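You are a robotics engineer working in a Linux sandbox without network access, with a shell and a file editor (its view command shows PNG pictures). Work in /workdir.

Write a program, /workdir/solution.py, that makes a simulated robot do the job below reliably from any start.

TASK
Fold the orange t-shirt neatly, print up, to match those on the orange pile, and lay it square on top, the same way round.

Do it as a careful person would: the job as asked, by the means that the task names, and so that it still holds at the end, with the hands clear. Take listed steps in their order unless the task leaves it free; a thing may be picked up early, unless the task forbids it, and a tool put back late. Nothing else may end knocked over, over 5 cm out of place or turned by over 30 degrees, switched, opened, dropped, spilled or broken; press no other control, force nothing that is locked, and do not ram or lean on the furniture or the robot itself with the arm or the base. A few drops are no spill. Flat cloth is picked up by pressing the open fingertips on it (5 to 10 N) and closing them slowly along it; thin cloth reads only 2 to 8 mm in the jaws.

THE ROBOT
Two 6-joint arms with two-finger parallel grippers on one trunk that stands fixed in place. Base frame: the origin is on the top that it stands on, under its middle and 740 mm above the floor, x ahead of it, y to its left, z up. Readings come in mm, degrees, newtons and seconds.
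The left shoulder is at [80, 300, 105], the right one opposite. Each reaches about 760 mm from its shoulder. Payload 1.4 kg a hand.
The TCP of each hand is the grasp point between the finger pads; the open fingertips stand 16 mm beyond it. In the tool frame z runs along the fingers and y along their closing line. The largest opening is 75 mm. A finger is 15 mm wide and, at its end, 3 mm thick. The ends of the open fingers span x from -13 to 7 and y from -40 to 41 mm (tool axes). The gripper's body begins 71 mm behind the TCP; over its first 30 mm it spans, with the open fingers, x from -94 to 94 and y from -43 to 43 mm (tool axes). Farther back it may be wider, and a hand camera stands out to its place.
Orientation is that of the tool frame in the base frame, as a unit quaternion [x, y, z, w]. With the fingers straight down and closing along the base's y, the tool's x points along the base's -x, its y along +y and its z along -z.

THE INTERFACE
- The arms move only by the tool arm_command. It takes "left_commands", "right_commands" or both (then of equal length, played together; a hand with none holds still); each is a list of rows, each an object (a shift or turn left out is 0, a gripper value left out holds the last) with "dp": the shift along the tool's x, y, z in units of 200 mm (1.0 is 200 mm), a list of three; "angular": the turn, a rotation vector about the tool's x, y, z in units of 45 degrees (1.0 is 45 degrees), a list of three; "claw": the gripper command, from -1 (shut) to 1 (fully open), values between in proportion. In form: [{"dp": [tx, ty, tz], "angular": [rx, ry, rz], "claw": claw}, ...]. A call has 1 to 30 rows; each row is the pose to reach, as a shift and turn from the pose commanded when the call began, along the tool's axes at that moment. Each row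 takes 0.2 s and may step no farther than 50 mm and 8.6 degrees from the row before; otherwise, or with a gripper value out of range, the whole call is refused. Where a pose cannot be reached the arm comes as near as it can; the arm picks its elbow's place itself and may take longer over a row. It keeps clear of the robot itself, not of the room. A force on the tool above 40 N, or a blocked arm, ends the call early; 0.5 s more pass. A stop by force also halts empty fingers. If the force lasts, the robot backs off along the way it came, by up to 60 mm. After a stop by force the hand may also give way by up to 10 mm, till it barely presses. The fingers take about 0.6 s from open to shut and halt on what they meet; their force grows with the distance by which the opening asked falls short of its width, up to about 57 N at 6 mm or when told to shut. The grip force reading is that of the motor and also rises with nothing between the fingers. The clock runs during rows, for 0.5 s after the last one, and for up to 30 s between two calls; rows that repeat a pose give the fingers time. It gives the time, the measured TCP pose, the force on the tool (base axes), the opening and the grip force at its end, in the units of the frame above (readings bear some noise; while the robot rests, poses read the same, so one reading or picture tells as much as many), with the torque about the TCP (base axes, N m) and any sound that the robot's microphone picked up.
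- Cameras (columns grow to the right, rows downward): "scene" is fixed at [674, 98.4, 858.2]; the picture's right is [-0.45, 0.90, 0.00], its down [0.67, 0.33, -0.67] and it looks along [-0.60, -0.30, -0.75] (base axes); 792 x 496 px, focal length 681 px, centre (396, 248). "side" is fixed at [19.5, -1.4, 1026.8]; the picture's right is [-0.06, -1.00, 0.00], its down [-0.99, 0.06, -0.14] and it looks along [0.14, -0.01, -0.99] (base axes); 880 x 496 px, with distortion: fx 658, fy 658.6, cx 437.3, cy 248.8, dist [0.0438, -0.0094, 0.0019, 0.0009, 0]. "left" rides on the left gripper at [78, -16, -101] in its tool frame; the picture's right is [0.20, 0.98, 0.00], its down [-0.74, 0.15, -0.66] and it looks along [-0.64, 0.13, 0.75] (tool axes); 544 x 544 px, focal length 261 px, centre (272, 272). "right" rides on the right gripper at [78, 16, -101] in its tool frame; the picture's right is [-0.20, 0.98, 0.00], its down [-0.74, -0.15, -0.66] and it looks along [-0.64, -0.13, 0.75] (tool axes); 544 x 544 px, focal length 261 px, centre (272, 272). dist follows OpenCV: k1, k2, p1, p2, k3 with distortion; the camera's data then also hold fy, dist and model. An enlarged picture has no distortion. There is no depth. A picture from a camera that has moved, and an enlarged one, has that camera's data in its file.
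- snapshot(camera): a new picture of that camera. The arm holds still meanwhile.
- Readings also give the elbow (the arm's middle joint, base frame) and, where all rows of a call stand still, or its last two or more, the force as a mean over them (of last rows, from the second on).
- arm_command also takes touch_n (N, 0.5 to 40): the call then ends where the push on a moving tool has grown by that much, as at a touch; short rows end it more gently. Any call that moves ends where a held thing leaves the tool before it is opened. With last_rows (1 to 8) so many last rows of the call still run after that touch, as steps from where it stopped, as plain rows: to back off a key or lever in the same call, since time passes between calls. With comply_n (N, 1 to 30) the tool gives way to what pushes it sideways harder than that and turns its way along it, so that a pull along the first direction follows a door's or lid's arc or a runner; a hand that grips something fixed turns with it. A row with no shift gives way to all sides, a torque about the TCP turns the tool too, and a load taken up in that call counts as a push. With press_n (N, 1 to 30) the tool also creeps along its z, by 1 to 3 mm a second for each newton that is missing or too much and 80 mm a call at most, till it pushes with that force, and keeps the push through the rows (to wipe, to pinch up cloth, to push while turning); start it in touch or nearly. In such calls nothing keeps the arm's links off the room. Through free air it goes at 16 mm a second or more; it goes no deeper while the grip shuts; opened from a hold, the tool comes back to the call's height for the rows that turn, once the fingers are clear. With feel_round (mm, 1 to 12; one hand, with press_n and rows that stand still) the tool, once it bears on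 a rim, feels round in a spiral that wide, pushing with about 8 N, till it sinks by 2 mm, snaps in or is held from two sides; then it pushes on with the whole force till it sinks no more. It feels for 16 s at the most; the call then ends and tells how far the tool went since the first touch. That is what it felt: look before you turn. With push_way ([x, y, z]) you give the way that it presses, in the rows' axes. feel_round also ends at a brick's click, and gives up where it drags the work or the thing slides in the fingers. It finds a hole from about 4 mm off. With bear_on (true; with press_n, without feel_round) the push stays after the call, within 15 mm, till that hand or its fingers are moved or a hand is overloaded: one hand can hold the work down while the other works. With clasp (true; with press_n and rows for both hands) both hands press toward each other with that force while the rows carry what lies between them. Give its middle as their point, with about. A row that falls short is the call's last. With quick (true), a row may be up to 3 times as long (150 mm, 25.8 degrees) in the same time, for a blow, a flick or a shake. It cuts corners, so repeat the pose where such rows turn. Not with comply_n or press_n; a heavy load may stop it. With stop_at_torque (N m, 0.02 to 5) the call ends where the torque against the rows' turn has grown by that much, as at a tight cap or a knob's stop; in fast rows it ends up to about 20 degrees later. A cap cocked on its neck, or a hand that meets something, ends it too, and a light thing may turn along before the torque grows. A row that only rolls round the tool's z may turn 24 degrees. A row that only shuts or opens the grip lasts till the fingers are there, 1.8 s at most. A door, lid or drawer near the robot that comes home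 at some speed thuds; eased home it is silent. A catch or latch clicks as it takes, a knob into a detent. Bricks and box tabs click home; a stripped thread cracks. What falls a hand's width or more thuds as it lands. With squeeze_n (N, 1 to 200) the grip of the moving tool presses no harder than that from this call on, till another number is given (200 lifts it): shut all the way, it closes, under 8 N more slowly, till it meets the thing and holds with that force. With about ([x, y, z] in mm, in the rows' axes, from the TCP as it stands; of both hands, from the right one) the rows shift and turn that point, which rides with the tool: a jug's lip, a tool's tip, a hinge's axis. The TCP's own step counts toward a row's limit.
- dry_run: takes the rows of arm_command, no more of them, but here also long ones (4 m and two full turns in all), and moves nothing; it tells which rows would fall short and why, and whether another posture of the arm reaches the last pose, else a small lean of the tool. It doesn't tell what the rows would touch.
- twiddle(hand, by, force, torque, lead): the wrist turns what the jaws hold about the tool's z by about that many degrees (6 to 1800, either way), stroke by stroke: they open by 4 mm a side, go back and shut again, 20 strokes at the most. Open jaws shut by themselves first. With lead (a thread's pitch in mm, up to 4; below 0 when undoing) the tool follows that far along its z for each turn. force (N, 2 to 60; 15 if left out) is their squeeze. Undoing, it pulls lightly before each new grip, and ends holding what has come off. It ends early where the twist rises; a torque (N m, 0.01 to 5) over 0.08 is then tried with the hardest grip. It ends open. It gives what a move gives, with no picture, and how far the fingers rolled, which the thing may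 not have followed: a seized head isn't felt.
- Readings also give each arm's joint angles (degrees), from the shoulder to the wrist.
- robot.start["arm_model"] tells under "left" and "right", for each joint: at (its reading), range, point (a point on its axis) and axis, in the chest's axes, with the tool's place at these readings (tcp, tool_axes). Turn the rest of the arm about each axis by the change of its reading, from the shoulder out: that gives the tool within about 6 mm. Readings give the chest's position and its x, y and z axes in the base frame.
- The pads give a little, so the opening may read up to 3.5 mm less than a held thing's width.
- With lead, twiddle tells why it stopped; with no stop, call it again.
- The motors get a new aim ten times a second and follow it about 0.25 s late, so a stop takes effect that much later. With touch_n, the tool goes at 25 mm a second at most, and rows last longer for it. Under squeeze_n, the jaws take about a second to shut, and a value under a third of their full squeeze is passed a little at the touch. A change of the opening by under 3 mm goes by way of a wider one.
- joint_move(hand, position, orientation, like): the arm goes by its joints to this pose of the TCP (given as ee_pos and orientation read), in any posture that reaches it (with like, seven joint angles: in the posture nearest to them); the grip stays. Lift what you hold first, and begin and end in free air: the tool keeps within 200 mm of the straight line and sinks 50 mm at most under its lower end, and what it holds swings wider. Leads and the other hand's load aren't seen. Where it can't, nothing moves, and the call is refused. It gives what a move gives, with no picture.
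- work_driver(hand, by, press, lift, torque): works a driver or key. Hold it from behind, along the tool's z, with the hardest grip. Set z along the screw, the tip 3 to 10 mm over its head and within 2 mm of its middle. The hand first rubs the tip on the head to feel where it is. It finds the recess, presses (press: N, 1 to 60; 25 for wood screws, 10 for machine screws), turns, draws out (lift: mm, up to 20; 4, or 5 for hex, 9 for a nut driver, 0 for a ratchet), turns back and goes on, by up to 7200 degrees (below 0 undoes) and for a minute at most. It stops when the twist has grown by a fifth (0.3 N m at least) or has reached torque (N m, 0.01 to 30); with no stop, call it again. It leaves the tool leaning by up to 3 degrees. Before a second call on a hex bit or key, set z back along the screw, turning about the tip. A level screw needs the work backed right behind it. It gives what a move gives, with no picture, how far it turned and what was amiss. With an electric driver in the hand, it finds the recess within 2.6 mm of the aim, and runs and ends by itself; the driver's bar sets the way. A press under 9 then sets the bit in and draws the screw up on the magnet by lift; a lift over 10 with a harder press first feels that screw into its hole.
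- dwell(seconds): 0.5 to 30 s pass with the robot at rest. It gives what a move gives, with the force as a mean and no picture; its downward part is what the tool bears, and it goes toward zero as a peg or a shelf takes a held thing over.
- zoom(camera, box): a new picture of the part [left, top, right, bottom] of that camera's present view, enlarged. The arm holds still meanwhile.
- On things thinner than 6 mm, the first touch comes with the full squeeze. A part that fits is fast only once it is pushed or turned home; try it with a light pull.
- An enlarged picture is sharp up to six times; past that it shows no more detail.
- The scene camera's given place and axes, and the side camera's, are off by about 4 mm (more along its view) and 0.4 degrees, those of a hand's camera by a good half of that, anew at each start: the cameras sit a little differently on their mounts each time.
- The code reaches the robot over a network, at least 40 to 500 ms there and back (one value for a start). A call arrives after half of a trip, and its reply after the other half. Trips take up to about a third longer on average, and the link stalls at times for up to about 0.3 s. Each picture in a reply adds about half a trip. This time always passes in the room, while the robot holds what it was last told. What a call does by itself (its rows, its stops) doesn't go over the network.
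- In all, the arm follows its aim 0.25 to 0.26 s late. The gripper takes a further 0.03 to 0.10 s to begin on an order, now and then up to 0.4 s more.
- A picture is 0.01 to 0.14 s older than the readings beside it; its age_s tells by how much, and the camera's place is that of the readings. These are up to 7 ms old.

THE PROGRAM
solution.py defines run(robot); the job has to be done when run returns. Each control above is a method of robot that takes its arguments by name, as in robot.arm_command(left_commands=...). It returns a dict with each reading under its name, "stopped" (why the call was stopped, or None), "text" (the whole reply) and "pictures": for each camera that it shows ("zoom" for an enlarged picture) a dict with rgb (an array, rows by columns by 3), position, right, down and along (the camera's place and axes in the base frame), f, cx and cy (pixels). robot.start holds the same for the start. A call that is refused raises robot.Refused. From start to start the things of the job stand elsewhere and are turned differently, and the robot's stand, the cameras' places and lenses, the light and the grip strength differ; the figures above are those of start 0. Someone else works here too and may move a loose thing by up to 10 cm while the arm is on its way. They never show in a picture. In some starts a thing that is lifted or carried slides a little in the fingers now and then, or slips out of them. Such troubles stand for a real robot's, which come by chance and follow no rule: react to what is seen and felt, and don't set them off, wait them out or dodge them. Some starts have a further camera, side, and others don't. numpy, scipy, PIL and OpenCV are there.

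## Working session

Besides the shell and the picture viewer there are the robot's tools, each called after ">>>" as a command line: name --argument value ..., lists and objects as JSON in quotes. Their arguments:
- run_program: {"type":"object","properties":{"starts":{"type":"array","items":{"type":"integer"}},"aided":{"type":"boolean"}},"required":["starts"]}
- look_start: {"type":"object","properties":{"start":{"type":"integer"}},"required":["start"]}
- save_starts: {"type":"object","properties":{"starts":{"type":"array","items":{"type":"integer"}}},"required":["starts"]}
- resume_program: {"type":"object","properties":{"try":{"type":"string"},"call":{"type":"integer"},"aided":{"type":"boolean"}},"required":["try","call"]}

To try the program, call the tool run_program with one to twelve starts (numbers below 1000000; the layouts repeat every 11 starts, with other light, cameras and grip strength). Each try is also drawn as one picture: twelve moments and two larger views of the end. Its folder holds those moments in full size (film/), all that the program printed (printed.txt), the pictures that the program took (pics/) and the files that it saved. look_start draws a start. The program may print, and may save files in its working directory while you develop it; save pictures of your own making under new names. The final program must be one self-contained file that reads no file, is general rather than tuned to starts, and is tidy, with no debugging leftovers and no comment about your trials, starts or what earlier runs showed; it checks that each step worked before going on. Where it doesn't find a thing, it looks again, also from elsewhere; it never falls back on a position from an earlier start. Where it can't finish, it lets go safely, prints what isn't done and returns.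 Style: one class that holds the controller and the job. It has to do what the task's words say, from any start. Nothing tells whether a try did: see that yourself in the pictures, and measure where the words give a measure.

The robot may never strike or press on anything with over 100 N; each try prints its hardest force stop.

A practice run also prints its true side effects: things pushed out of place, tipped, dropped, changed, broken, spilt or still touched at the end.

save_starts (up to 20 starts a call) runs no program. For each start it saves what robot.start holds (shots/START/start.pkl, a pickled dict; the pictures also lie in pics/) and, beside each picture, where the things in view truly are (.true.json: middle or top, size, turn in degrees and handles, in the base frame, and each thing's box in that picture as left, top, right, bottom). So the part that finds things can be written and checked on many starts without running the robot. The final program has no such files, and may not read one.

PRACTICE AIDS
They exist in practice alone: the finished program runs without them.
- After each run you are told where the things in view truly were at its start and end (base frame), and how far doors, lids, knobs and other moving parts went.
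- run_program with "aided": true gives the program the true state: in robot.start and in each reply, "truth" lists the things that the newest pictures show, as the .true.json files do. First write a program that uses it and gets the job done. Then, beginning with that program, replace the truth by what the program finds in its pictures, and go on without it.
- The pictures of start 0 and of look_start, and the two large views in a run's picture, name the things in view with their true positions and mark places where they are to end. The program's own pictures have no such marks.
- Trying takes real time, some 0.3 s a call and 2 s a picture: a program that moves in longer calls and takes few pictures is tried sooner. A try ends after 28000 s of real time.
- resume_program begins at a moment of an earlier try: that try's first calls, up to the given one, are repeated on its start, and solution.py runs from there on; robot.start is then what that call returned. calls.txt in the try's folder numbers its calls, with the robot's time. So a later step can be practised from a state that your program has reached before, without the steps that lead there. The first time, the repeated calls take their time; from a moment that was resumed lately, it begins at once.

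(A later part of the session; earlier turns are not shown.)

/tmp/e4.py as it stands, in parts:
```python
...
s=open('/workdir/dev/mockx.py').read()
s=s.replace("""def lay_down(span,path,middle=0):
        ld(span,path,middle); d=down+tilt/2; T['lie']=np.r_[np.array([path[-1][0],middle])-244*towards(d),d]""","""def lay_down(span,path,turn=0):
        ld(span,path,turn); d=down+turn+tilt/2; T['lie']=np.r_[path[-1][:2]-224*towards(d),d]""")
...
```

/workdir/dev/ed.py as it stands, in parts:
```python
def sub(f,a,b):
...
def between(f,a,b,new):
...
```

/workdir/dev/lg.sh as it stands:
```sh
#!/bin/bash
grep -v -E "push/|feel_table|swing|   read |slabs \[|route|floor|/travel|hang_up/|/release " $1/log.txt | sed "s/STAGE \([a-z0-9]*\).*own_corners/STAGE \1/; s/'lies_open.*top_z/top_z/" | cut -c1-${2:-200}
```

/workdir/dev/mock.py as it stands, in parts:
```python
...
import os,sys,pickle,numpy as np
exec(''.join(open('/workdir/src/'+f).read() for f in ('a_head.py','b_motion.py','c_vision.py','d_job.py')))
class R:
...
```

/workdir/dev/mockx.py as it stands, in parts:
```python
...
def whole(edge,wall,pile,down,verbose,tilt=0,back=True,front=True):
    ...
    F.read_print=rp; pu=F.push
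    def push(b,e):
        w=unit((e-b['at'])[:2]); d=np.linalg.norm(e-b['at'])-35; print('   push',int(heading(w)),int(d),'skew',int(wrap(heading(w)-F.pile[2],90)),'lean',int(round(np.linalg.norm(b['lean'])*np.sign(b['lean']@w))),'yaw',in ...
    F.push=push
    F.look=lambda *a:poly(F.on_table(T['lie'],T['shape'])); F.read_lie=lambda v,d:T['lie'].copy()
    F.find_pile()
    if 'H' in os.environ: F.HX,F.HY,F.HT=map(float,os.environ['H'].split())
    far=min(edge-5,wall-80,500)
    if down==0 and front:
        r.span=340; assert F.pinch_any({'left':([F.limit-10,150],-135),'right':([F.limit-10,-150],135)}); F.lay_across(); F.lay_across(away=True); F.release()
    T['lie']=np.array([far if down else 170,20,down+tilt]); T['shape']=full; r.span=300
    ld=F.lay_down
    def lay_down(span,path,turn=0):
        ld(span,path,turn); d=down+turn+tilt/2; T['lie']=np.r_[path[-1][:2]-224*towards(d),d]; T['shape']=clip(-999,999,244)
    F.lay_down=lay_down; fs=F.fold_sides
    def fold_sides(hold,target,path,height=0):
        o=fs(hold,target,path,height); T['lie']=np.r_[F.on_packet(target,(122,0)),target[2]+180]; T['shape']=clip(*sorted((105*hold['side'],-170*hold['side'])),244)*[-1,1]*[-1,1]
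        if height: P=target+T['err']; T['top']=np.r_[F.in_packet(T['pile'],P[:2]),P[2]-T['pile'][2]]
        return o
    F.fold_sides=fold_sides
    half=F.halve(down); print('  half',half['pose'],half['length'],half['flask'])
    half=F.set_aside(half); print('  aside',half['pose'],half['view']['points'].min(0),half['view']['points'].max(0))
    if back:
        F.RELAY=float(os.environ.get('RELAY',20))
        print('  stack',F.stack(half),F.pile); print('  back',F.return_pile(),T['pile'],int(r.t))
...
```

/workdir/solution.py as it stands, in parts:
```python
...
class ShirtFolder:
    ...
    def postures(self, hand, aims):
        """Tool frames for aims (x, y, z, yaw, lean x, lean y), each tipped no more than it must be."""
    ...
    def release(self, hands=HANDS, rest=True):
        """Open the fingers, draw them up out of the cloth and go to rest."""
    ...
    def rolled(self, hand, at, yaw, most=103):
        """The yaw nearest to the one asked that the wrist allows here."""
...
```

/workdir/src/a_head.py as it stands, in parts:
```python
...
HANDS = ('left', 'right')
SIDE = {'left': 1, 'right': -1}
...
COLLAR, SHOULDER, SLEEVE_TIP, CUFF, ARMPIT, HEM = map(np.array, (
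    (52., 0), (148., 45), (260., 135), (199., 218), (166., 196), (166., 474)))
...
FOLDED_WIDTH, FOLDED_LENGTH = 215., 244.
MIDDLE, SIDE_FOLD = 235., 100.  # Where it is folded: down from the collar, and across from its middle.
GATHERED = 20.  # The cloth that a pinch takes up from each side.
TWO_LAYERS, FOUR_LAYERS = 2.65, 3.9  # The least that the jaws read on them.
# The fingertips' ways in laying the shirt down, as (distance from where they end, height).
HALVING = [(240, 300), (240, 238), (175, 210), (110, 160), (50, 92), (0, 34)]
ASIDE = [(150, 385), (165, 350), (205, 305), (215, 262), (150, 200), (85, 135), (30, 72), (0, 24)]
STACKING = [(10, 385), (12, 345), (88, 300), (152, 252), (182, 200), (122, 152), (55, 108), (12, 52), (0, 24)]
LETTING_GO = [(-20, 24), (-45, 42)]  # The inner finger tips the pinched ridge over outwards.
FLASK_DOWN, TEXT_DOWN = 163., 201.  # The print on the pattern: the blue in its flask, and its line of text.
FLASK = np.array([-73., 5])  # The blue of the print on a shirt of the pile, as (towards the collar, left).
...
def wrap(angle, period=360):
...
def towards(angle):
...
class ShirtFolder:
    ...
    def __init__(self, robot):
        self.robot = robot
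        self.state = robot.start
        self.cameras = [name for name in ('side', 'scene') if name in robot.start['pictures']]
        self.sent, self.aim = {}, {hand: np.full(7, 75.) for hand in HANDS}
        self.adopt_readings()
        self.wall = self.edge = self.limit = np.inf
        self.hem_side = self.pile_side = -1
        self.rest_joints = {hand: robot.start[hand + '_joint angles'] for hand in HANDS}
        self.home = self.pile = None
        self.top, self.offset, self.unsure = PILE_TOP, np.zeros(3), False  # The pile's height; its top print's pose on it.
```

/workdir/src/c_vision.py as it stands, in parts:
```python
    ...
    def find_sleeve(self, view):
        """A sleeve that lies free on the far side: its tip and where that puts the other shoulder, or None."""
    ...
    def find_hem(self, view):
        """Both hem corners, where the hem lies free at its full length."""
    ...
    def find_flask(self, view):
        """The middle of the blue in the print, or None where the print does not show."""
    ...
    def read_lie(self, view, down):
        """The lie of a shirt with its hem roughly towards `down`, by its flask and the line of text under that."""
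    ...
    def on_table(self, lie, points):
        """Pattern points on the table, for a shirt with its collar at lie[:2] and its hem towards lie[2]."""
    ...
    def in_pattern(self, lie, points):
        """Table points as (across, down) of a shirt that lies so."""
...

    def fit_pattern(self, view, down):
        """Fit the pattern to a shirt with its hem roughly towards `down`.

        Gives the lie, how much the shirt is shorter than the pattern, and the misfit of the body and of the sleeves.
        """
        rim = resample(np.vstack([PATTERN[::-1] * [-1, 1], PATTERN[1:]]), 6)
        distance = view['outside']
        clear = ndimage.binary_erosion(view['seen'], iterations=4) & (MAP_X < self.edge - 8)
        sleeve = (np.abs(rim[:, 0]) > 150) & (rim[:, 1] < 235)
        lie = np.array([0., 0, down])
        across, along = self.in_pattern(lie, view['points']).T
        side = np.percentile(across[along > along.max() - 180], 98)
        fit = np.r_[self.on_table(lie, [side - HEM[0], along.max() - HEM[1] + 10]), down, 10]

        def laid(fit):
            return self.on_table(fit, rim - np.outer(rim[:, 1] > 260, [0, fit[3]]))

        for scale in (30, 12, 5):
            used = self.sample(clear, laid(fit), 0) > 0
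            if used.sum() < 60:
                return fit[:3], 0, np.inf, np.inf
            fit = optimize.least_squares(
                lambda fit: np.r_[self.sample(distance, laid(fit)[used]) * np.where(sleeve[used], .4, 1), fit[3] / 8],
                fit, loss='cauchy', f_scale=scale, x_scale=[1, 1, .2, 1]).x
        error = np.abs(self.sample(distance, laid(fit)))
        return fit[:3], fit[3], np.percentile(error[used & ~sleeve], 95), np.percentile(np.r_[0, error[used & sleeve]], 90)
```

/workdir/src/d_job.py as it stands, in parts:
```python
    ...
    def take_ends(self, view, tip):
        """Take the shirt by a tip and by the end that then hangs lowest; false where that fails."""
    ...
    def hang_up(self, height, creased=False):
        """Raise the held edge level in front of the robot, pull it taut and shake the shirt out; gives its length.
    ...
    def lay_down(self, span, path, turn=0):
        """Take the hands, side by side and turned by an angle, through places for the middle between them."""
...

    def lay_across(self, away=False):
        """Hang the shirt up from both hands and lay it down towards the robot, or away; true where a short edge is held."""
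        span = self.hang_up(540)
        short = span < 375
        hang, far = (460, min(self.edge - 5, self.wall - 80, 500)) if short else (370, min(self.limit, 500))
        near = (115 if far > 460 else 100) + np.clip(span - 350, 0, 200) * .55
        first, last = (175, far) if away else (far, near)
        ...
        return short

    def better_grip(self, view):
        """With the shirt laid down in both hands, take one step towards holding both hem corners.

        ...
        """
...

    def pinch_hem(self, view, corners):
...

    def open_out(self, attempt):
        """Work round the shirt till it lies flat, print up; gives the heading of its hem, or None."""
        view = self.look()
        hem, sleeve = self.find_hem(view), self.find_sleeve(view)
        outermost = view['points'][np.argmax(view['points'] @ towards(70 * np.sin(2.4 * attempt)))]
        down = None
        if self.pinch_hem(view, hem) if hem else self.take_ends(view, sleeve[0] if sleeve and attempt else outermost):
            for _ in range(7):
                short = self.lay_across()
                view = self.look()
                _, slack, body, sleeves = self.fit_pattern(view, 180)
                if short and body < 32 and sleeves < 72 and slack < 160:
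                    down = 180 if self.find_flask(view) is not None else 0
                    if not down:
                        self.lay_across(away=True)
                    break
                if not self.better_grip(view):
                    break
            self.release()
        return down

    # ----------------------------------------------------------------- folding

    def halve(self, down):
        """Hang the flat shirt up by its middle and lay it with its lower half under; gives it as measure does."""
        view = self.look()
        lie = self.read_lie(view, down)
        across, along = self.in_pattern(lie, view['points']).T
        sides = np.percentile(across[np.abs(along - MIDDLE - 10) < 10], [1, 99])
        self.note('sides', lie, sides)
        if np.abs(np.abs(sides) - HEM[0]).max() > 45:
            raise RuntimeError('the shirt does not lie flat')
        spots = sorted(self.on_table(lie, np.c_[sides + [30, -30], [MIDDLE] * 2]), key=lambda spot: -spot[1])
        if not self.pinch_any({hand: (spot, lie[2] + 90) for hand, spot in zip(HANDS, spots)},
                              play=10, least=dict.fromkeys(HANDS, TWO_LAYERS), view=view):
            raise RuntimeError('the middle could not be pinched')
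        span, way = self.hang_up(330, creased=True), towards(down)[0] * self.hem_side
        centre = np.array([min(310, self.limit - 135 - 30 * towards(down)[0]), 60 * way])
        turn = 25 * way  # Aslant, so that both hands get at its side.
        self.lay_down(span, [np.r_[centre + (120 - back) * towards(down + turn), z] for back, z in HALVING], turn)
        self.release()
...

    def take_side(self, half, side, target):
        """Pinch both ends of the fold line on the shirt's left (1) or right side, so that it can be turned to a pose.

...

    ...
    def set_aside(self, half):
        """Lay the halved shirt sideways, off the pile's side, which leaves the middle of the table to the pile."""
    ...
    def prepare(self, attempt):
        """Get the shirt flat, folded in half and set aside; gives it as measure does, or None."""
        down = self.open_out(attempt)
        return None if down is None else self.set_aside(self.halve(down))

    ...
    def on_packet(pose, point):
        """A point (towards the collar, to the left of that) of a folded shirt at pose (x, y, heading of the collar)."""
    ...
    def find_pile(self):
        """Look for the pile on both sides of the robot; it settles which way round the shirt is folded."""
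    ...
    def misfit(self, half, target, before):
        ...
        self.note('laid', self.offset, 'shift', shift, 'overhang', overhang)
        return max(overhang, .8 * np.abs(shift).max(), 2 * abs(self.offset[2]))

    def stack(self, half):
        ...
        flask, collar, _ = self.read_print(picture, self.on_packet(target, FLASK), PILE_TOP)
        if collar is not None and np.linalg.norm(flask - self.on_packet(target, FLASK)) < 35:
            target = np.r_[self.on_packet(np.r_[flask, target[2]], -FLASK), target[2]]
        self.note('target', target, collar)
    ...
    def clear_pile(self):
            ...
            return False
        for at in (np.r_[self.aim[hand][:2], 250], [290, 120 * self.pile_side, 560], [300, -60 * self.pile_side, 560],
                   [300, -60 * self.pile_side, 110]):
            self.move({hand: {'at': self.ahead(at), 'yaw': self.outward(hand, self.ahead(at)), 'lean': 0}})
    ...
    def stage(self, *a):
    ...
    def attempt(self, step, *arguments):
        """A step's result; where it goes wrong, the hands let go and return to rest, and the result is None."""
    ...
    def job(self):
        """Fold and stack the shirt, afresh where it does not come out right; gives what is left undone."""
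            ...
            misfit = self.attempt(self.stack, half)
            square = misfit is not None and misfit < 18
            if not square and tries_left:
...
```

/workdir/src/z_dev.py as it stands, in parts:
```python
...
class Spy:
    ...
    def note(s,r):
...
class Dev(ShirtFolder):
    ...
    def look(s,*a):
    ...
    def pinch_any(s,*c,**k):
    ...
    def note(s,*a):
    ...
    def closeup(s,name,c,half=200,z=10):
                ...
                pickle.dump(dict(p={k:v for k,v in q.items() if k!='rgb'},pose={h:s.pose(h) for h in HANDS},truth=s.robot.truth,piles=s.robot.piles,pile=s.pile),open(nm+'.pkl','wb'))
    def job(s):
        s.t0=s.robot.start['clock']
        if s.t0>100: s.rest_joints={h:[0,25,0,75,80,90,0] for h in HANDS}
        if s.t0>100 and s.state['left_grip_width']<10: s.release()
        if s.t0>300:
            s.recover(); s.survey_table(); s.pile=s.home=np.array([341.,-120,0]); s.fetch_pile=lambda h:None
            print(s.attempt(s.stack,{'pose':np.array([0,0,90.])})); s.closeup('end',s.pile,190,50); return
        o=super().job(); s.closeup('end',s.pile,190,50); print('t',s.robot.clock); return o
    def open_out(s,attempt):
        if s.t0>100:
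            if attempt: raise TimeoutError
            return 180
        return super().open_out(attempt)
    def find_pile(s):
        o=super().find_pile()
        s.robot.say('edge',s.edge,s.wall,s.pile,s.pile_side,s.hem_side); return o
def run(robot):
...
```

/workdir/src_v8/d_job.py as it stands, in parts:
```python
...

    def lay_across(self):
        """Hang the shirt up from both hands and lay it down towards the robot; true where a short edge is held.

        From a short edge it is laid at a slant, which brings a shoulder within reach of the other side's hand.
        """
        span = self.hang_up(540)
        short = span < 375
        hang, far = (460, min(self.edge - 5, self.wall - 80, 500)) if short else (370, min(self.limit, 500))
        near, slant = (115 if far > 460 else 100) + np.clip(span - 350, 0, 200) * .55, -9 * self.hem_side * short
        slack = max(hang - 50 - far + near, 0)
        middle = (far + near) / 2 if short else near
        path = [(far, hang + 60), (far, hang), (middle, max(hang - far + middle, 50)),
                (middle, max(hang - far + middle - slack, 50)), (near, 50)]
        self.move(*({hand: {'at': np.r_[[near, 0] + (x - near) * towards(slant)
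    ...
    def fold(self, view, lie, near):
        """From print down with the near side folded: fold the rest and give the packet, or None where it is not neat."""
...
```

```bash
cd /workdir && for s in 22 26 23 24 30 18; do echo == $s; grep -E "fit|TROUBLE|edge|NOTE (sides|measured)" runs/033_start$s/log.txt | head -14 | cut -c1-150; done; ls runs/033_start22 runs/033_start28 | tr '\n' ' '
```

```text
== 22
edge 450.0 inf [192.7, 519.5, -178.2] 1 -1
   fit 180 [336.1, -0.5, 183.3] 287.9 77.9 56.8
   fit 180 [600.2, 11.5, 175.9] 10.9 86.6 74.0
   fit 180 [380.4, -1.5, 171.9] 154.7 31.3 95.1
   TROUBLE prepare a move ended early (it fell short)
   fit 180 [626.0, 24.2, 181.2] 17.1 24.2 47.8
   fit 180 [528.6, -5.1, 177.7] 14.5 12.5 36.4
   NOTE sides [479.9, 9.3, 180.2] [-168.2, 161.8]
   NOTE measured [388.9, 95.9, 204.3] 206.0 -14.8 232.4 0.6 -245.8 217.9 tops [21, 13, 5, -3, -8, -16, -15, -6, -4, -5, -9, -13, -1, 4, 11, 17, 24]
   NOTE measured [335.7, -42.1, 273.6] 272.2 -11.1 243.7 1.2 -117.3 174.2 tops [999, 999, 19, 7, -1, -16, -9, -8, -2, -3, -8, -7, 4, 11, 18, 49, 116]
   NOTE measured [336.3, -42.1, 633.3] 632.1 -11.5 243.4 1.1 -116.4 175.2 tops [999, 999, 999, 7, -1, -18, -11, -8, -2, -3, -8, -7, 5, 12, 18, 45, 116
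#278 misfit/swing 9 t=530/3239 l[325, 344, 363] F[2, 0, 4] w44.9 
== 26
edge 500.0 inf [255.4, 505.6, -171.2] 1 -1
   fit 180 [604.1, 46.3, 178.4] -1.2 30.3 96.5
   fit 180 [535.2, 50.5, 184.2] 38.8 13.0 29.7
   NOTE sides [509.5, 61.6, 186.8] [-167.1, 169.0]
   NOTE measured [395.1, 84.0, 206.5] 209.2 -16.1 234.6 0.9 -218.9 223.9 tops [17, 10, 4, -3, -11, -21, -11, -7, -6, -9, -15, -12, -2, 6, 10, 19, 33]
   NOTE measured [345.3, -60.4, 271.3] 269.0 -15.1 249.4 2.7 -118.7 178.1 tops [999, 999, 180, 7, -2, -15, -3, -5, -8, -18, -17, -11, -6, 0, 9, 68, 10
   TROUBLE prepare the shirt did not fold neatly in half
   fit 180 [639.0, 18.6, 182.0] 37.7 15.1 84.3
   fit 180 [551.5, 39.4, 182.7] 18.7 8.8 40.1
   NOTE sides [522.6, 42.9, 183.8] [-167.0, 161.9]
   NOTE measured [385.2, 92.9, 205.2] 204.2 -20.2 227.2 1.0 -219.2 235.6 tops [15, 0, 0, -8, -14, -23, -15, -12, -13, -15, -22, -16, -4, 1, 9, 20, 35]
   NOTE measured [360.3, -64.8, 266.3] 262.0 -16.9 231.1 0.7 -118.5 172.1 tops [999, 999, 115, 2, -13, -10, -7, -8, -10, -13, -24, -13, -5, -2, 6, 52,
   NOTE measured [360.3, -64.8, 626.3] 622.1 -16.9 231.1 0.7 -118.5 172.1 tops [999, 999, 115, 2, -11, -12, -7, -8, -8, -13, -24, -13, -5, -2, 6, 52, 
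#290 misfit/swing 10 t=485/2866 l[325, 339, 362] F[1, 0, 3] w45.0 
== 23
edge 558.0 558.0 [115.5, -540.0, 32.5] -1 -1
   fit 180 [382.0, -14.9, 180.7] 264.1 51.5 53.7
   fit 180 [399.7, -16.0, 184.5] 236.8 59.4 77.9
   fit 180 [427.6, 21.3, 184.0] 239.1 41.1 55.1
   fit 180 [633.8, 14.7, 182.4] 19.3 16.4 99.9
   fit 180 [523.2, -11.6, 178.3] 54.1 8.8 44.6
   TROUBLE prepare a move ended early (it fell short)
   fit 180 [331.1, -2.5, 173.3] 255.5 41.0 82.2
   fit 180 [270.1, 5.8, 179.2] 285.4 78.2 90.3
   fit 180 [264.2, -86.7, 176.6] 340.2 96.9 71.1
   fit 180 [590.2, 88.9, 181.9] 19.1 107.0 117.2
   fit 180 [392.5, 38.8, 178.2] 265.7 64.1 23.4
   fit 180 [474.4, 24.9, 182.6] 179.4 20.7 71.8
== 24
edge 604.0 604.0 [139.3, -549.4, 2.9] -1 -1
   fit 180 [364.9, 34.5, 178.4] 258.8 57.0 39.0
   fit 180 [489.1, -11.2, 182.0] 62.2 11.0 43.8
   NOTE sides [469.1, 3.8, 185.5] [-166.3, 159.4]
   NOTE measured [381.9, 80.2, 202.6] 205.5 -21.9 230.9 1.0 -218.2 238.1 tops [20, 11, 3, -2, -10, -19, -28, -21, -16, -7, -12, -15, -4, 3, 5, 6, 13]
   NOTE measured [347.7, 272.6, 273.1] 276.8 -13.4 238.2 2.4 -119.8 157.2 tops [999, 999, 11, -2, -1, -8, -19, -12, -9, -4, -3, -8, -3, 9, 22, 31, 96]
   NOTE measured [346.9, 272.5, 633.3] 636.6 -13.5 238.2 2.7 -120.5 156.9 tops [999, 999, 11, -1, -2, -10, -19, -12, -7, -4, -3, -11, -2, 10, 21, 30, 
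#202 misfit/swing 10 t=333/1601 r[321, -340, 362] F[-2, 0, -7] w44.9 
== 30
edge 612.0 612.0 [163.9, -513.3, 20.3] -1 -1
   fit 180 [301.7, 8.3, 195.3] 300.3 52.2 43.3
   fit 180 [392.7, -1.8, 173.5] 242.0 46.1 72.9
   fit 180 [642.9, -8.2, 182.5] 12.8 29.2 92.0
   fit 180 [559.9, -18.6, 179.2] 38.0 12.3 40.5
   NOTE sides [552.2, -11.5, 184.2] [-137.0, 179.9]
   NOTE measured [394.8, 53.6, 203.5] 202.5 -15.5 222.7 1.2 -196.1 211.1 tops [45, 17, 0, -11, -13, -16, -16, -16, -15, -15, -15, -14, -14, -14, -11, 
   NOTE measured [344.3, 250.8, 279.9] 273.2 -15.9 234.3 2.0 -151.5 196.6 tops [999, 20, 5, -4, -7, -7, -12, -7, -3, -8, -22, -13, -6, -4, 7, 31, 46]
   NOTE measured [344.5, 250.8, 639.8] 633.4 -15.9 234.2 1.9 -151.2 196.7 tops [999, 20, 4, -4, -8, -7, -12, -7, -3, -8, -22, -12, -6, -4, 7, 30, 46]
#242 misfit/swing 10 t=459/2481 r[319, -345, 358] F[0, 2, -6] w44.9 
== 18
edge 602.0 602.0 [217.4, -552.5, -2.2] -1 -1
   fit 180 [354.0, -33.3, 170.9] 270.0 46.7 31.6
   fit 180 [448.2, -13.8, 180.5] 131.5 27.0 98.2
   fit 180 [380.8, 27.0, 174.6] 241.0 50.0 58.5
   fit 180 [498.0, 12.0, 179.7] 130.3 21.0 79.3
   fit 180 [521.0, 6.0, 180.5] 48.4 10.7 35.2
   NOTE sides [499.7, 1.9, 179.5] [-170.0, 168.0]
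   NOTE measured [392.3, 91.6, 207.3] 206.2 -18.6 230.9 1.0 -233.6 219.5 tops [23, 21, 12, 4, -3, -9, -22, -18, -14, -10, -12, -18, -15, -7, 2, 9, 9]
   NOTE measured [361.6, 253.5, 265.2] 267.0 -16.9 235.9 3.3 -146.0 163.6 tops [999, 168, 67, 1, -4, -7, -17, -20, -12, -10, -10, -11, -18, -2, 3, 19,
   NOTE measured [362.6, 253.4, 624.8] 626.9 -17.0 236.0 3.1 -146.0 163.6 tops [999, 168, 71, 2, -5, -7, -15, -20, -14, -10, -9, -11, -17, -2, 3, 17, 
#231 misfit/swing 10 t=403/2302 r[325, -342, 359] F[1, 0, 1] w45.1 
runs/033_start22: a147.jpg a147.pkl a148.jpg a148.pkl a167.jpg a167.pkl a168.jpg a168.pkl a249.jpg a249.pkl a250.jpg a250.pkl calls.txt film film.png h012.jpg h012.pkl h194.jpg h194.pkl h196.jpg h196.pkl h207.jpg h207.pkl h209.jpg h209.pkl h223.jpg h223.pkl h225.jpg h225.pkl h238.jpg h238.pkl h240.jpg h240.pkl h246.jpg h246.pkl h275.jpg h275.pkl h277.jpg h277.pkl h295.jpg h295.pkl h297.jpg h297.pkl h313.jpg h313.pkl h315.jpg h315.pkl h326.jpg h326.pkl h328.jpg h328.pkl log.txt pics printed.txt solution.py v015_open_out.pkl v015_open_out.png v023_take_ends.pkl v023_take_ends.png v034_take_ends.pkl v034_take_ends.png v043_open_out.pkl v043_open_out.png v057_open_out.pkl v057_open_out.png v071_open_out.pkl v071_open_out.png v086_open_out.pkl v086_open_out.png v094_take_ends.pkl v094_take_ends.png v105_take_ends.pkl v105_take_ends.png v116_take_ends.pkl v116_take_ends.png v126_open_out.pkl v126_open_out.png v139_open_out.pkl v139_open_out.png v144_halve.pkl v144_halve.png v162_measure.pkl v162_measure.png v190_measure.pkl v190_measure.png v243_measure.pkl v243_measure.png z155_hang.jpg z163_half_side.jpg z163_half_side.pkl z164_half_scene.jpg z164_half_scene.pkl z173_hang_side.jpg z173_hang_side.pkl z174_hang_scene.jpg z174_hang_scene.pkl z183_lay_side.jpg z183_lay_side.pkl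 z184_lay_scene.jpg z184_lay_scene.pkl z191_half_side.jpg z191_half_side.pkl z192_half_scene.jpg z192_half_scene.pkl z244_half_side.jpg z244_half_side.pkl z245_half_scene.jpg z245_half_scene.pkl z256_hang_side.jpg z256_hang_side.pkl z257_hang_scene.jpg z257_hang_scene.pkl z267_lay_side.jpg z267_lay_side.pkl z268_lay_scene.jpg z268_lay_scene.pkl z279_laid_side.jpg z279_laid_side.pkl z280_laid_scene.jpg z280_laid_scene.pkl z330_end_side.jpg z330_end_side.pkl z331_end_scene.jpg z331_end_scene.pkl  runs/033_start28: calls.txt film film.png h012.jpg h012.pkl log.txt pics printed.txt solution.py v015_open_out.pkl v015_open_out.png v023_take_ends.pkl v023_take_ends.png v033_open_out.pkl v033_open_out.png v046_open_out.pkl v046_open_out.png v060_open_out.pkl v060_open_out.png v073_open_out.pkl v073_open_out.png v086_open_out.pkl v086_open_out.png v094_take_ends.pkl v094_take_ends.png v105_take_ends.pkl v105_take_ends.png v116_open_out.pkl v116_open_out.png v129_open_out.pkl v129_open_out.png v142_open_out.pkl v142_open_out.png v150_take_ends.pkl v150_take_ends.png v160_open_out.pkl v160_open_out.png v173_open_out.pkl v173_open_out.png v186_open_out.pkl v186_open_out.png v194_take_ends.pkl v194_take_ends.png v204_open_out.pkl v204_open_out.png 
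```

```bash
cd /workdir && python3 dev/m.py 3 500 runs/033_start22/v139_open_out.png runs/033_start22/v144_halve.png $(ls runs/033_start26/v*open_out.png | sed -n 3p) runs/033_start28/v073_open_out.png runs/033_start25/v073_open_out.png runs/033_start32/v072_open_out.png; grep -B3 "fit 180 .528" runs/033_start22/log.txt | cut -c1-200
```

```text
#137 lay_across/lay_down 19 t=300/2496 l[105, 159, 56] F[0, -3, 1] w3.9 r[103, -158, 57] F[1, 4, 2] w2.3 
   T [[127, 158, 37], [107, -139, 35], [375, -228, 1], [413, 171, 18]] [459, 1, -25] 0.8 53.0
   look open_out area 133860 print 1243
   fit 180 [528.6, -5.1, 177.7] 14.5 12.5 36.4
```

View /workdir/v/m.jpg

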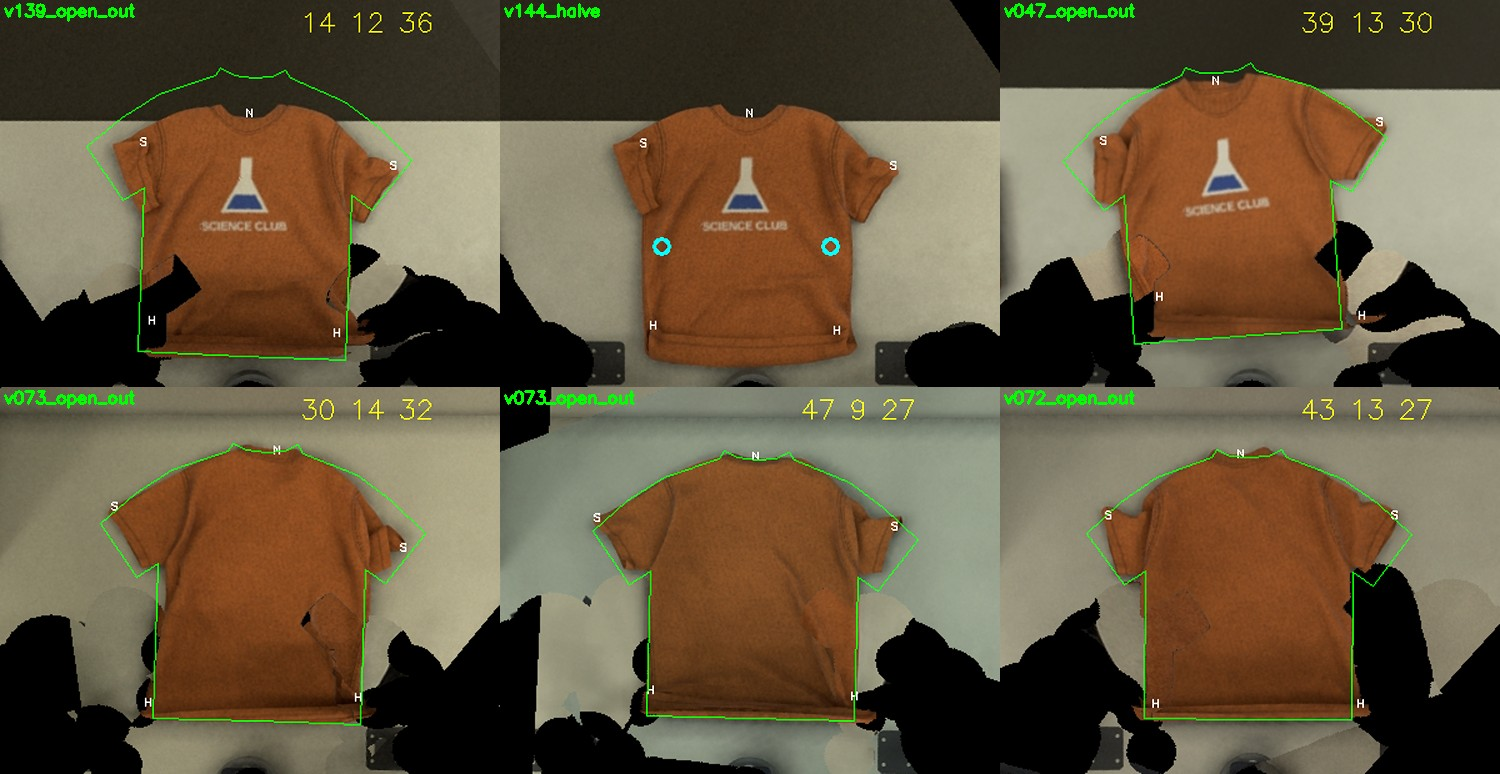

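```bash
cd /workdir && cp -r src src_v11 && cat > /tmp/e1.py <<'EOF'
exec(open('dev/ed.py').read())
sub('a_head.py',"MIDDLE, SIDE_FOLD = 235., 100.","MIDDLE, SIDE_FOLD = 227., 100.")
sub('a_head.py',"GATHERED = 20.","GATHERED = 14.")
sub('a_head.py',"(88, 300), (152, 252), (182, 200), (122, 152), (55, 108), (12, 52), (0, 24)]","(80, 300), (134, 252), (164, 200), (115, 152), (55, 108), (12, 52), (0, 24)]")
sub('a_head.py',"HALVING = [","HEM_UP = [(370, 130), (270, 175), (150, 160), (55, 100), (0, 40)]\nHALVING = [")
between('d_job.py',"    def lay_across(","    def better_grip(",'''    def lay_across(self):
        """Hang the shirt up from both hands and lay it down towards the robot; true where a short edge is held."""
        span = self.hang_up(540)
        short = span < 375
        hang, far = (460, min(self.edge - 5, self.wall - 80, 500)) if short else (370, min(self.limit, 500))
        near = (115 if far > 460 else 100) + np.clip(span - 350, 0, 200) * .55
        middle = (far + near) / 2 if short else near
        height, slack = hang - (far - middle), max(hang - 50 - (far - near), 0)
        self.lay_down(span, [(far, 0, hang + 60), (far, 0, hang), (middle, 0, max(height, 50)),
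                             (middle, 0, max(height - slack, 50)), (near, 0, 50)])
        return short

''')
between('d_job.py',"    def open_out(","    def take_side(",'''    def open_out(self, attempt):
        """Work round the shirt till it lies flat with its hem in both hands; gives its lie and the view, or None."""
        view = self.look()
        hem, sleeve = self.find_hem(view), self.find_sleeve(view)
        outermost = view['points'][np.argmax(view['points'] @ towards(70 * np.sin(2.4 * attempt)))]
        if self.pinch_hem(view, hem) if hem else self.take_ends(view, sleeve[0] if sleeve and attempt else outermost):
            for _ in range(7):
                short = self.lay_across()
                view = self.look()
                lie, slack, body, sleeves = self.fit_pattern(view, 180)
                if short and body < 32 and sleeves < 72 and slack < 100:
                    return lie, view
                if not self.better_grip(view):
                    break
            self.release()
        return None

    # ----------------------------------------------------------------- folding

    def find_middle(self):
        """Let go of a shirt that lies print up; gives the view, its lie and the pattern points at which to halve it."""
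        self.release()
        view = self.look()
        lie = self.read_lie(view, 180)
        across, along = self.in_pattern(lie, view['points']).T
        sides = np.percentile(across[np.abs(along - MIDDLE - 15) < 10], [1, 99])
        self.note('sides', lie, sides)
        if np.abs(np.abs(sides) - HEM[0]).max() > 45:
            raise RuntimeError('the shirt does not lie flat')
        return view, lie, np.c_[sides + [30, -30], [MIDDLE] * 2]

    def turn_hem_up(self, lie):
        """Lay the hem of a shirt that lies face down on its collar; gives the view, its lie and points on the fold."""
        lie = np.r_[min(lie[0], self.edge + 45), lie[1:]]  # What hangs over the table's edge is not seen at its length.
        places = [np.minimum(np.r_[self.on_table(lie, (0, 22 + back)), z], [self.wall - 60, np.inf, np.inf]) for back, z in HEM_UP]
        self.lay_down(self.aim['left'][1] - self.aim['right'][1], places, wrap(lie[2] - 180))
        self.release()
        view = self.look(10)
        slope, bottom, _ = self.find_fold(view, lie)
        self.note('fold', lie, slope, bottom)
        self.stage('over', self.on_table(lie, (0, 120)), 270)
        if abs(bottom - HEM[1] / 2) > 35 or abs(slope) > .15:
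            raise RuntimeError('the hem did not come to lie on the collar')
        return view, lie, [(across, bottom - 7 + slope * across) for across in (-130, 130)]

    def halve(self, lie, view):
        """Hang the flat shirt up by its middle and lay it print up, with its lower half under; gives it as measure does."""
        face_up = self.find_flask(view) is not None
        view, lie, points = self.find_middle() if face_up else self.turn_hem_up(lie)
        spots = sorted(self.on_table(lie, points), key=lambda spot: -spot[1])
        if not self.pinch_any({hand: (spot, lie[2] + 90) for hand, spot in zip(HANDS, spots)},
                              play=10, least=dict.fromkeys(HANDS, TWO_LAYERS), view=view):
            raise RuntimeError('the middle could not be pinched')
        down = 180 * face_up  # The hands lay it down away from the side that bears the print.
        span, way = self.hang_up(330, creased=True), towards(down)[0] * self.hem_side
        centre = np.array([min(310, self.limit - 135 - 30 * towards(down)[0]), 60 * way])
        turn = 25 * way  # Aslant, so that both hands get at its side.
        self.lay_down(span, [np.r_[centre + (120 - back) * towards(down + turn), z] for back, z in HALVING], turn)
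        self.release()
        return self.measure(down + turn)

    def measure(self, down):
        """The shirt folded in half, with its fold roughly towards `down`: the view of it, its pose and its length."""
        view = self.look(10)
        lie = self.read_lie(view, down)
        flask = self.on_table(lie, (0, FLASK_DOWN))
        for _ in range(3):
            slope, bottom, waviness = self.find_fold(view, lie)
            down = lie[2] + np.degrees(np.arctan(slope))
            lie = np.r_[flask - FLASK_DOWN * towards(down), down]
        across, along = self.in_pattern(lie, view['points']).T
        top = np.percentile(along[np.abs(across) < 75], .3)
        self.note('measured', lie, top, bottom, waviness, across.min(), across.max(),
                  'tops', np.int_([along[np.abs(across - middle) < 3].min(initial=999) for middle in range(-160, 161, 20)]))
        self.stage('half', self.on_table(lie, (0, 120)), 270)
        if not (-22 < bottom - top - FOLDED_LENGTH < 16 and -32 < top < 12 and waviness < 7):
            raise RuntimeError('the shirt did not fold neatly in half')
        return {'view': view, 'pose': np.r_[self.on_table(lie, (0, (top + bottom) / 2)), wrap(down + 180)],
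                'length': bottom - top, 'flask': FLASK_DOWN - (top + bottom) / 2}

''')
sub('d_job.py','''        down = self.open_out(attempt)
        return None if down is None else self.set_aside(self.halve(down))''','''        flat = self.open_out(attempt)
        return flat and self.set_aside(self.halve(*flat))''')
sub('c_vision.py','''    def fit_pattern(self, view, down):''','''    def find_fold(self, view, lie):
        """The fold of a halved shirt, in the pattern: its slope, how far down it lies, and how wavy it is."""
        across, along = self.in_pattern(lie, view['points']).T
        slices = np.arange(-85, 86, 10)
        ends = np.array([along[np.abs(across - middle) < 3].max(initial=0) for middle in slices])
        slope, bottom = np.polyfit(slices, ends, 1)
        return slope, bottom, np.std(ends - slope * slices)

    def fit_pattern(self, view, down):''')
sub('d_job.py','''        if collar is not None and np.linalg.norm(flask - self.on_packet(target, FLASK)) < 35:
            target = np.r_[self.on_packet(np.r_[flask, target[2]], -FLASK), target[2]]''','''        if collar is not None and np.linalg.norm(flask - self.on_packet(target, FLASK)) < 35 and abs(wrap(collar - target[2])) < 8:
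            target = np.r_[self.on_packet(np.r_[flask, collar], -FLASK), collar]''')
sub('d_job.py',"return max(overhang, .8 * np.abs(shift).max(), 2 * abs(self.offset[2]))","return max(overhang, 1.1 * np.abs(shift).max(), 2.4 * abs(self.offset[2]))")
sub('d_job.py',"misfit < 18","misfit < 23")
sub('d_job.py','''        for at in (np.r_[self.aim[hand][:2], 250], [290, 120 * self.pile_side, 560], [300, -60 * self.pile_side, 560],
                   [300, -60 * self.pile_side, 110]):''','''        side = self.pile_side
        for at in (np.r_[self.aim[hand][:2], 250], [290, 100 * side, 560], [290, -60 * side, 560], [290, -170 * side, 430],
                   [290, -200 * side, 110]):''')
between('z_dev.py',"    def job(s):","    def find_pile(s):",'''    def job(s):
        s.t0=s.robot.start['clock']
        if s.t0>100:
            s.rest_joints={h:[0,25,0,75,80,90,0] for h in HANDS}
            return s.resumed()
        o=super().job(); s.closeup('end',s.pile,190,50); print('t',s.robot.clock); return o
    def resumed(s):
        s.edge=s.wall=604.; s.limit=548.; s.pile=np.array([186.6,-558.4,17.5])
        for h in HANDS:
            s.aim[h]=np.r_[115+12*.55,SIDE[h]*181,50,s.rolled(h,[122,SIDE[h]*181,50],0),0,0,0]
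        path={h:[(s.aim[h][:3],s.postures(h,s.aim[h][None])[0],0)] for h in HANDS}
        s.sent={h:path[h][0][:2] for h in HANDS}
        view=s.look(); lie=s.fit_pattern(view,180)[0]
        half=s.attempt(s.halve,lie,view)
        if half: s.attempt(s.set_aside,half)
''')
EOF
python3 /tmp/e1.py && cat src/{a_head,b_motion,c_vision,d_job,z_dev}.py > solution.py && python3 - <<'EOF'
import re
p='/workdir/dev/mockx.py'; t=open(p).read()
a=t.index("    if down==0 and front:"); b=t.index("    ld=F.lay_down")
t=t[:a]+'''    r.span=340; assert F.pinch_any({'left':([F.limit-10,150],-135),'right':([F.limit-10,-150],135)}); F.lay_across()
    T['lie']=np.array([far+(20 if down else 45),20,180+tilt]); T['shape']=full; r.span=300
    F.find_flask=lambda v:(1 if down else None)
'''+t[b:]
t=t.replace("        ld(span,path,turn); d=down","        ld(span,path,turn)\n        if path[0][2]<200: T['shape']=clip(-999,999,240); return\n        d=down")
t=t.replace("half=F.halve(down)","half=F.halve(T['lie'].copy(),None)")
open(p,'w').write(t)
EOF
head -30 dev/mock.py | cut -c1-200; ONLY="0 1 2 4 6" DOWN="0" FRONT=1 python3 dev/mockx.py 2>&1 | cut -c1-220
```

```text
"""kinematic stand-in: checks reach and arm-to-arm gaps of every planned move"""
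import os,sys,pickle,numpy as np
exec(''.join(open('/workdir/src/'+f).read() for f in ('a_head.py','b_motion.py','c_vision.py','d_job.py')))
class R:
    Refused=KeyError
    def __init__(s,st): s.start=st; s.p={h:(np.array(st[h+'_ee_pos']),Rotation.from_quat(st[h+'_orientation']).as_matrix()) for h in HANDS}; s.t=0; s.span=500; s.verbose=True
    def dry_run(s,**k):
        n=len(next(iter(k.values()))); B={}
        for h in HANDS:
            p,A=s.p[h]; rows=k.get(h+'_commands',[dict(dp=[0,0,0],angular=[0,0,0])]*n)
            B[h]=solve_arm(h,np.array([p+A@np.array(r['dp'])*200 for r in rows]),np.array([A@Rotation.from_rotvec(np.radians(np.array(r['angular'])*45)).as_matrix() for r in rows]))[1]
        gap=min((cdist(l[:,:3],r[:,:3])-l[:,3:]-r[:,3]).min() for l,r in zip(B['left'],B['right']))
        if gap<15: print('   dry short',int(gap))
        return dict(text='ok' if gap>=15 else 'short')
    def joint_move(s,hand,position,orientation,like):
        print('   JOINT MOVE'); s.p[hand]=(np.array(position,float),Rotation.from_quat(orientation).as_matrix()); return s.out
    def arm_command(s,quick=False,**k):
        P={h:[s.p[h]] for h in HANDS}; n=len(next(iter(k.values())))
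        for h in HANDS:
            p,A=s.p[h]
            for i in range(n):
                r=k[h+'_commands'][i] if h+'_commands' in k else dict(dp=[0,0,0],angular=[0,0,0])
                q=(p+A@np.array(r['dp'])*200,A@Rotation.from_rotvec(np.radians(np.array(r['angular'])*45)).as_matrix())
                d=np.linalg.norm(q[0]-P[h][-1][0]); a=np.degrees(Rotation.from_matrix(q[1]@P[h][-1][1].T).magnitude())
                assert d<=50*(3 if quick else 1) and a<=8.6*(3 if quick else 1),(d,a)
                P[h].append(q)
            s.p[h]=P[h][-1]
        B={h:solve_arm(h,np.array([a for a,b in P[h]]),np.array([b for a,b in P[h]])) for h in HANDS}
        gap=[(cdist(l[:,:3],r[:,:3])-l[:,3:]-r[:,3]).min() for l,r in zip(B['left'][1],B['right'][1])]
        kk=np.argmin(gap); l,r=B['left'][1][kk],B['right'][1][kk]; D=cdist(l[:,:3],r[:,:3])-l[:,3:]-r[:,3]; ij=np.unravel_index(D.argmin(),D.shape); NM=['up']*5+['fore']*6+['wr0','motor','wr','wr2']+[
== 0 (450, inf, (205, 520, 180)) 0
   pinch [('left', [428, 150, 70], 44, [0, 0]), ('right', [428, -150, 70], -44, [0, 0])] gap 124
   pinch [('left', [257, 146, 70], -89, [0, -15]), ('right', [256, -104, 70], 89, [0, 10])] gap 67
  half [291.7 -68.8 155.1] 240.4901001550698 38.34949562821856
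   pinch [('left', [281, 44, 70], -16, [38, -11]), ('right', [431, -23, 70], -20, [9, -3])] gap 30
   ka 23 gap 61 lean [58, 54] [('left', [472, -67, 51], -82, [8, -33]), ('right', [471, -269, 53], -86, [11, 12])]
  aside [ 343. -162.   90.] [ 172. -282.] [448. -38.]
== 1 (550, 550, (106, -549, 30)) 0
   pinch [('left', [481, 146, 70], -125, [8, 12]), ('right', [476, -146, 70], -24, [27, -12])] gap 72
   pinch [('left', [282, 146, 70], -89, [0, -15]), ('right', [283, -104, 70], 89, [0, 10])] gap 74
  half [328.8 -68.6 154.8] 238.98467840622996 38.34480363585662
   pinch [('left', [320, 48, 70], -25, [36, -17]), ('right', [474, -24, 70], -29, [26, -14])] gap 28
   ka 23 gap 54 lean [64, 58] [('left', [477, 248, 52], -90, [18, -17]), ('right', [476, 49, 51], -62, [23, 25])]
  aside [350. 158.  90.] [180.  38.] [456. 282.]
== 2 (600, 600, (123, -561, 3)) 0
   pinch [('left', [530, 145, 70], -125, [11, 16]), ('right', [526, -146, 70], -24, [27, -12])] gap 69
   pinch [('left', [311, 146, 70], -90, [0, -15]), ('right', [310, -104, 70], 90, [0, 10])] gap 80
  half [328.8 -68.6 154.8] 238.98467840622996 38.34480363585662
   pinch [('left', [320, 47, 70], -21, [37, -14]), ('right', [471, -24, 70], -25, [22, -10])] gap 29
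   ka 23 gap 58 lean [57, 61] [('left', [478, 248, 53], -86, [14, -16]), ('right', [479, 49, 52], -62, [7, 22])]
  aside [350. 158.  90.] [180.  38.] [456. 282.]
== 4 (497, inf, (271, 509, 182)) 0
   pinch [('left', [474, 149, 70], 44, [3, 3]), ('right', [474, -149, 70], -45, [3, -3])] gap 110
   pinch [('left', [303, 146, 70], -89, [0, -15]), ('right', [302, -104, 70], 89, [0, 10])] gap 78
  half [328.8 -68.6 154.8] 238.98467840622996 38.34480363585662
   pinch [('left', [320, 47, 70], -21, [37, -14]), ('right', [471, -24, 70], -25, [22, -10])] gap 29
   ka 23 gap 58 lean [59, 61] [('left', [479, -68, 52], -86, [9, -31]), ('right', [478, -268, 53], -90, [12, 15])]
  aside [ 350. -162.   90.] [ 180. -282.] [456. -38.]
== 6 (600, 600, (207, -536, 16)) 0
   pinch [('left', [530, 145, 70], -125, [11, 16]), ('right', [526, -146, 70], -24, [27, -12])] gap 69
   pinch [('left', [311, 146, 70], -90, [0, -15]), ('right', [310, -104, 70], 90, [0, 10])] gap 80
  half [328.8 -68.6 154.8] 238.98467840622996 38.34480363585662
   pinch [('left', [320, 47, 70], -21, [37, -14]), ('right', [471, -24, 70], -25, [22, -10])] gap 29
   ka 23 gap 58 lean [57, 61] [('left', [478, 248, 53], -86, [14, -16]), ('right', [479, 49, 52], -62, [7, 22])]
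  aside [350. 158.  90.] [180.  38.] [456. 282.]
```

>>> resume_program --try "033_start28" --call 71 --aided true

```text
start 28: the program ran to its end; ended at 195 s after 42 calls; force stops 0; side effects: none; picture: runs/034_start28/film.png
truly, at the start (base frame, mm): orange t-shirt middle [213.0, -55.0, 30.0], its own corners (two of the hem, then the upper outer ends) [[132.0, -50.0, 2.0], [207.0, -85.0, 4.0], [218.0, -141.0, 1.0], [141.0, 22.0, 1.0]], the middle of its top edge [315.0, -59.0, 9.0], 18% lying open; folded orange t-shirt middle [217.0, -523.0, 10.0], turned -77.0 degrees; folded orange t-shirt middle [207.0, -536.0, 31.0], turned -74.0 degrees
truly, at the end (base frame, mm): orange t-shirt middle [340.0, -98.0, 8.0], its own corners (two of the hem, then the upper outer ends) [[202.0, -217.0, 2.0], [361.0, 64.0, 1.0], [408.0, 146.0, 1.0], [249.0, -248.0, 1.0]], the middle of its top edge [208.0, -50.0, 5.0], 52% lying open; folded orange t-shirt middle [207.0, -536.0, 31.0], turned -74.0 degrees; folded orange t-shirt middle [217.0, -523.0, 10.0], turned -77.0 degrees
Trouble 189: halve the shirt did not fold neatly in half
The shirt lies folded on its pile.
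```

```bash
cd /workdir && bash dev/lg.sh runs/034_start28 200; ls runs/034_start28; python3 dev/m.py 3 600 runs/034_start28/z*.jpg
```

```text
   T [[144, -172, 44], [135, 163, 44], [449, 218, 4], [383, -245, 6]] [540, -43, 4] 0.8 50.0
   look resumed area 149132 print 0
   fit 180 [547.3, -28.1, 177.8] 32.5 13.2 31.4
#7 turn_hem_up/lay_down 14 t=132/23 l[519, 140, 33] F[5, -5, 0] w2.2 r[505, -193, 32] F[6, 3, 1] w3.9 
   T [[539, -188, 12], [556, 126, 9], [468, 218, 3], [426, -248, 6]] [572, -39, 4] 0.5 31.0
   look turn_hem_up area 88640 print 0
   NOTE fold [547.3, -28.1, 177.8] 0.0 225.3
   STAGE over': [[539.0, -188.0, 12.0], [556.0, 126.0, 9.0], [468.0, 218.0, 3.0], [426.0, -248.0, 6.0]], 'lies_open': 0.5, 'neck': [572.0, -39.0, 4.0]}
   aim left [-8.5, 8.9]
   aim right [-4.2, -18.2]
#21 pinch/pinch 17 t=154/86 l[347, 105, 53] F[0, 0, -2] w3.7 r[333, -136, 54] F[0, 0, -2] w1.9 
   PINCH None ('left', [342, 104], -92, [0, -9]) ('right', [329, -135], 87, [0, 14])
#22 pinch_any/pinch_any 5 t=156/94 r[333, -136, 58] F[0, 1, -1] w52.5 
#23 pinch/pinch 16 t=170/152 r[329, -139, 55] F[0, 0, -3] w3.9 
   PINCH None ('right', [329, -135], 87, [0, 14])
   span 297.3
   STAGE mid': [[395.0, -167.0, 111.0], [428.0, 119.0, 128.0], [332.0, 161.0, 159.0], [390.0, -199.0, 135.0]], 'lies_open': 0.13, 'neck': [349.0, -28.0, 84.0]}
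#29 halve/lay_down 17 t=181/198 l[473, 17, 38] F[-9, 4, -2] w3.7 r[362, -237, 41] F[0, 1, 1] w3.9 
   T [[202, -217, 2], [361, 64, 1], [408, 146, 1], [249, -248, 1]] [208, -50, 5] 0.5 36.0
   look measure area 92488 print 1199
   NOTE measured [218.3, -44.5, -26.1] -16.2 248.4 0.5 -259.0 201.2 tops [29, 18, 8, 0, -7, -15, -20, -11, -10, -5, 2, 12, 15, 22, 32, 40, 52]
   STAGE half': [[202.0, -217.0, 2.0], [361.0, 64.0, 1.0], [408.0, 146.0, 1.0], [249.0, -248.0, 1.0]], 'lies_open': 0.52, 'neck': [208.0, -50.0, 5.0]}
   TROUBLE halve the shirt did not fold neatly in half
#37 attempt/recover 3 t=191/216 l[325, 346, 362] F[3, 0, 5] w44.7 
#38 recover/attempt 1 t=192/216 l[325, 346, 362] F[2, 0, 5] w44.7 
#39 attempt/recover 3 t=193/217 r[323, -346, 356] F[0, 1, -5] w44.9 
#40 recover/attempt 1 t=194/217 r[323, -347, 356] F[0, 0, -4] w44.9 
#41 joint_move []
#42 joint_move []
a017.jpg
a017.pkl
a018.jpg
a018.pkl
calls.txt
film
film.png
log.txt
pics
printed.txt
solution.py
v006_resumed.pkl
v006_resumed.png
v012_turn_hem_up.pkl
v012_turn_hem_up.png
v034_measure.pkl
v034_measure.png
z013_over_side.jpg
z013_over_side.pkl
z014_over_scene.jpg
z014_over_scene.pkl
z027_hang.jpg
z035_half_side.jpg
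z035_half_side.pkl
z036_half_scene.jpg
z036_half_scene.pkl
```

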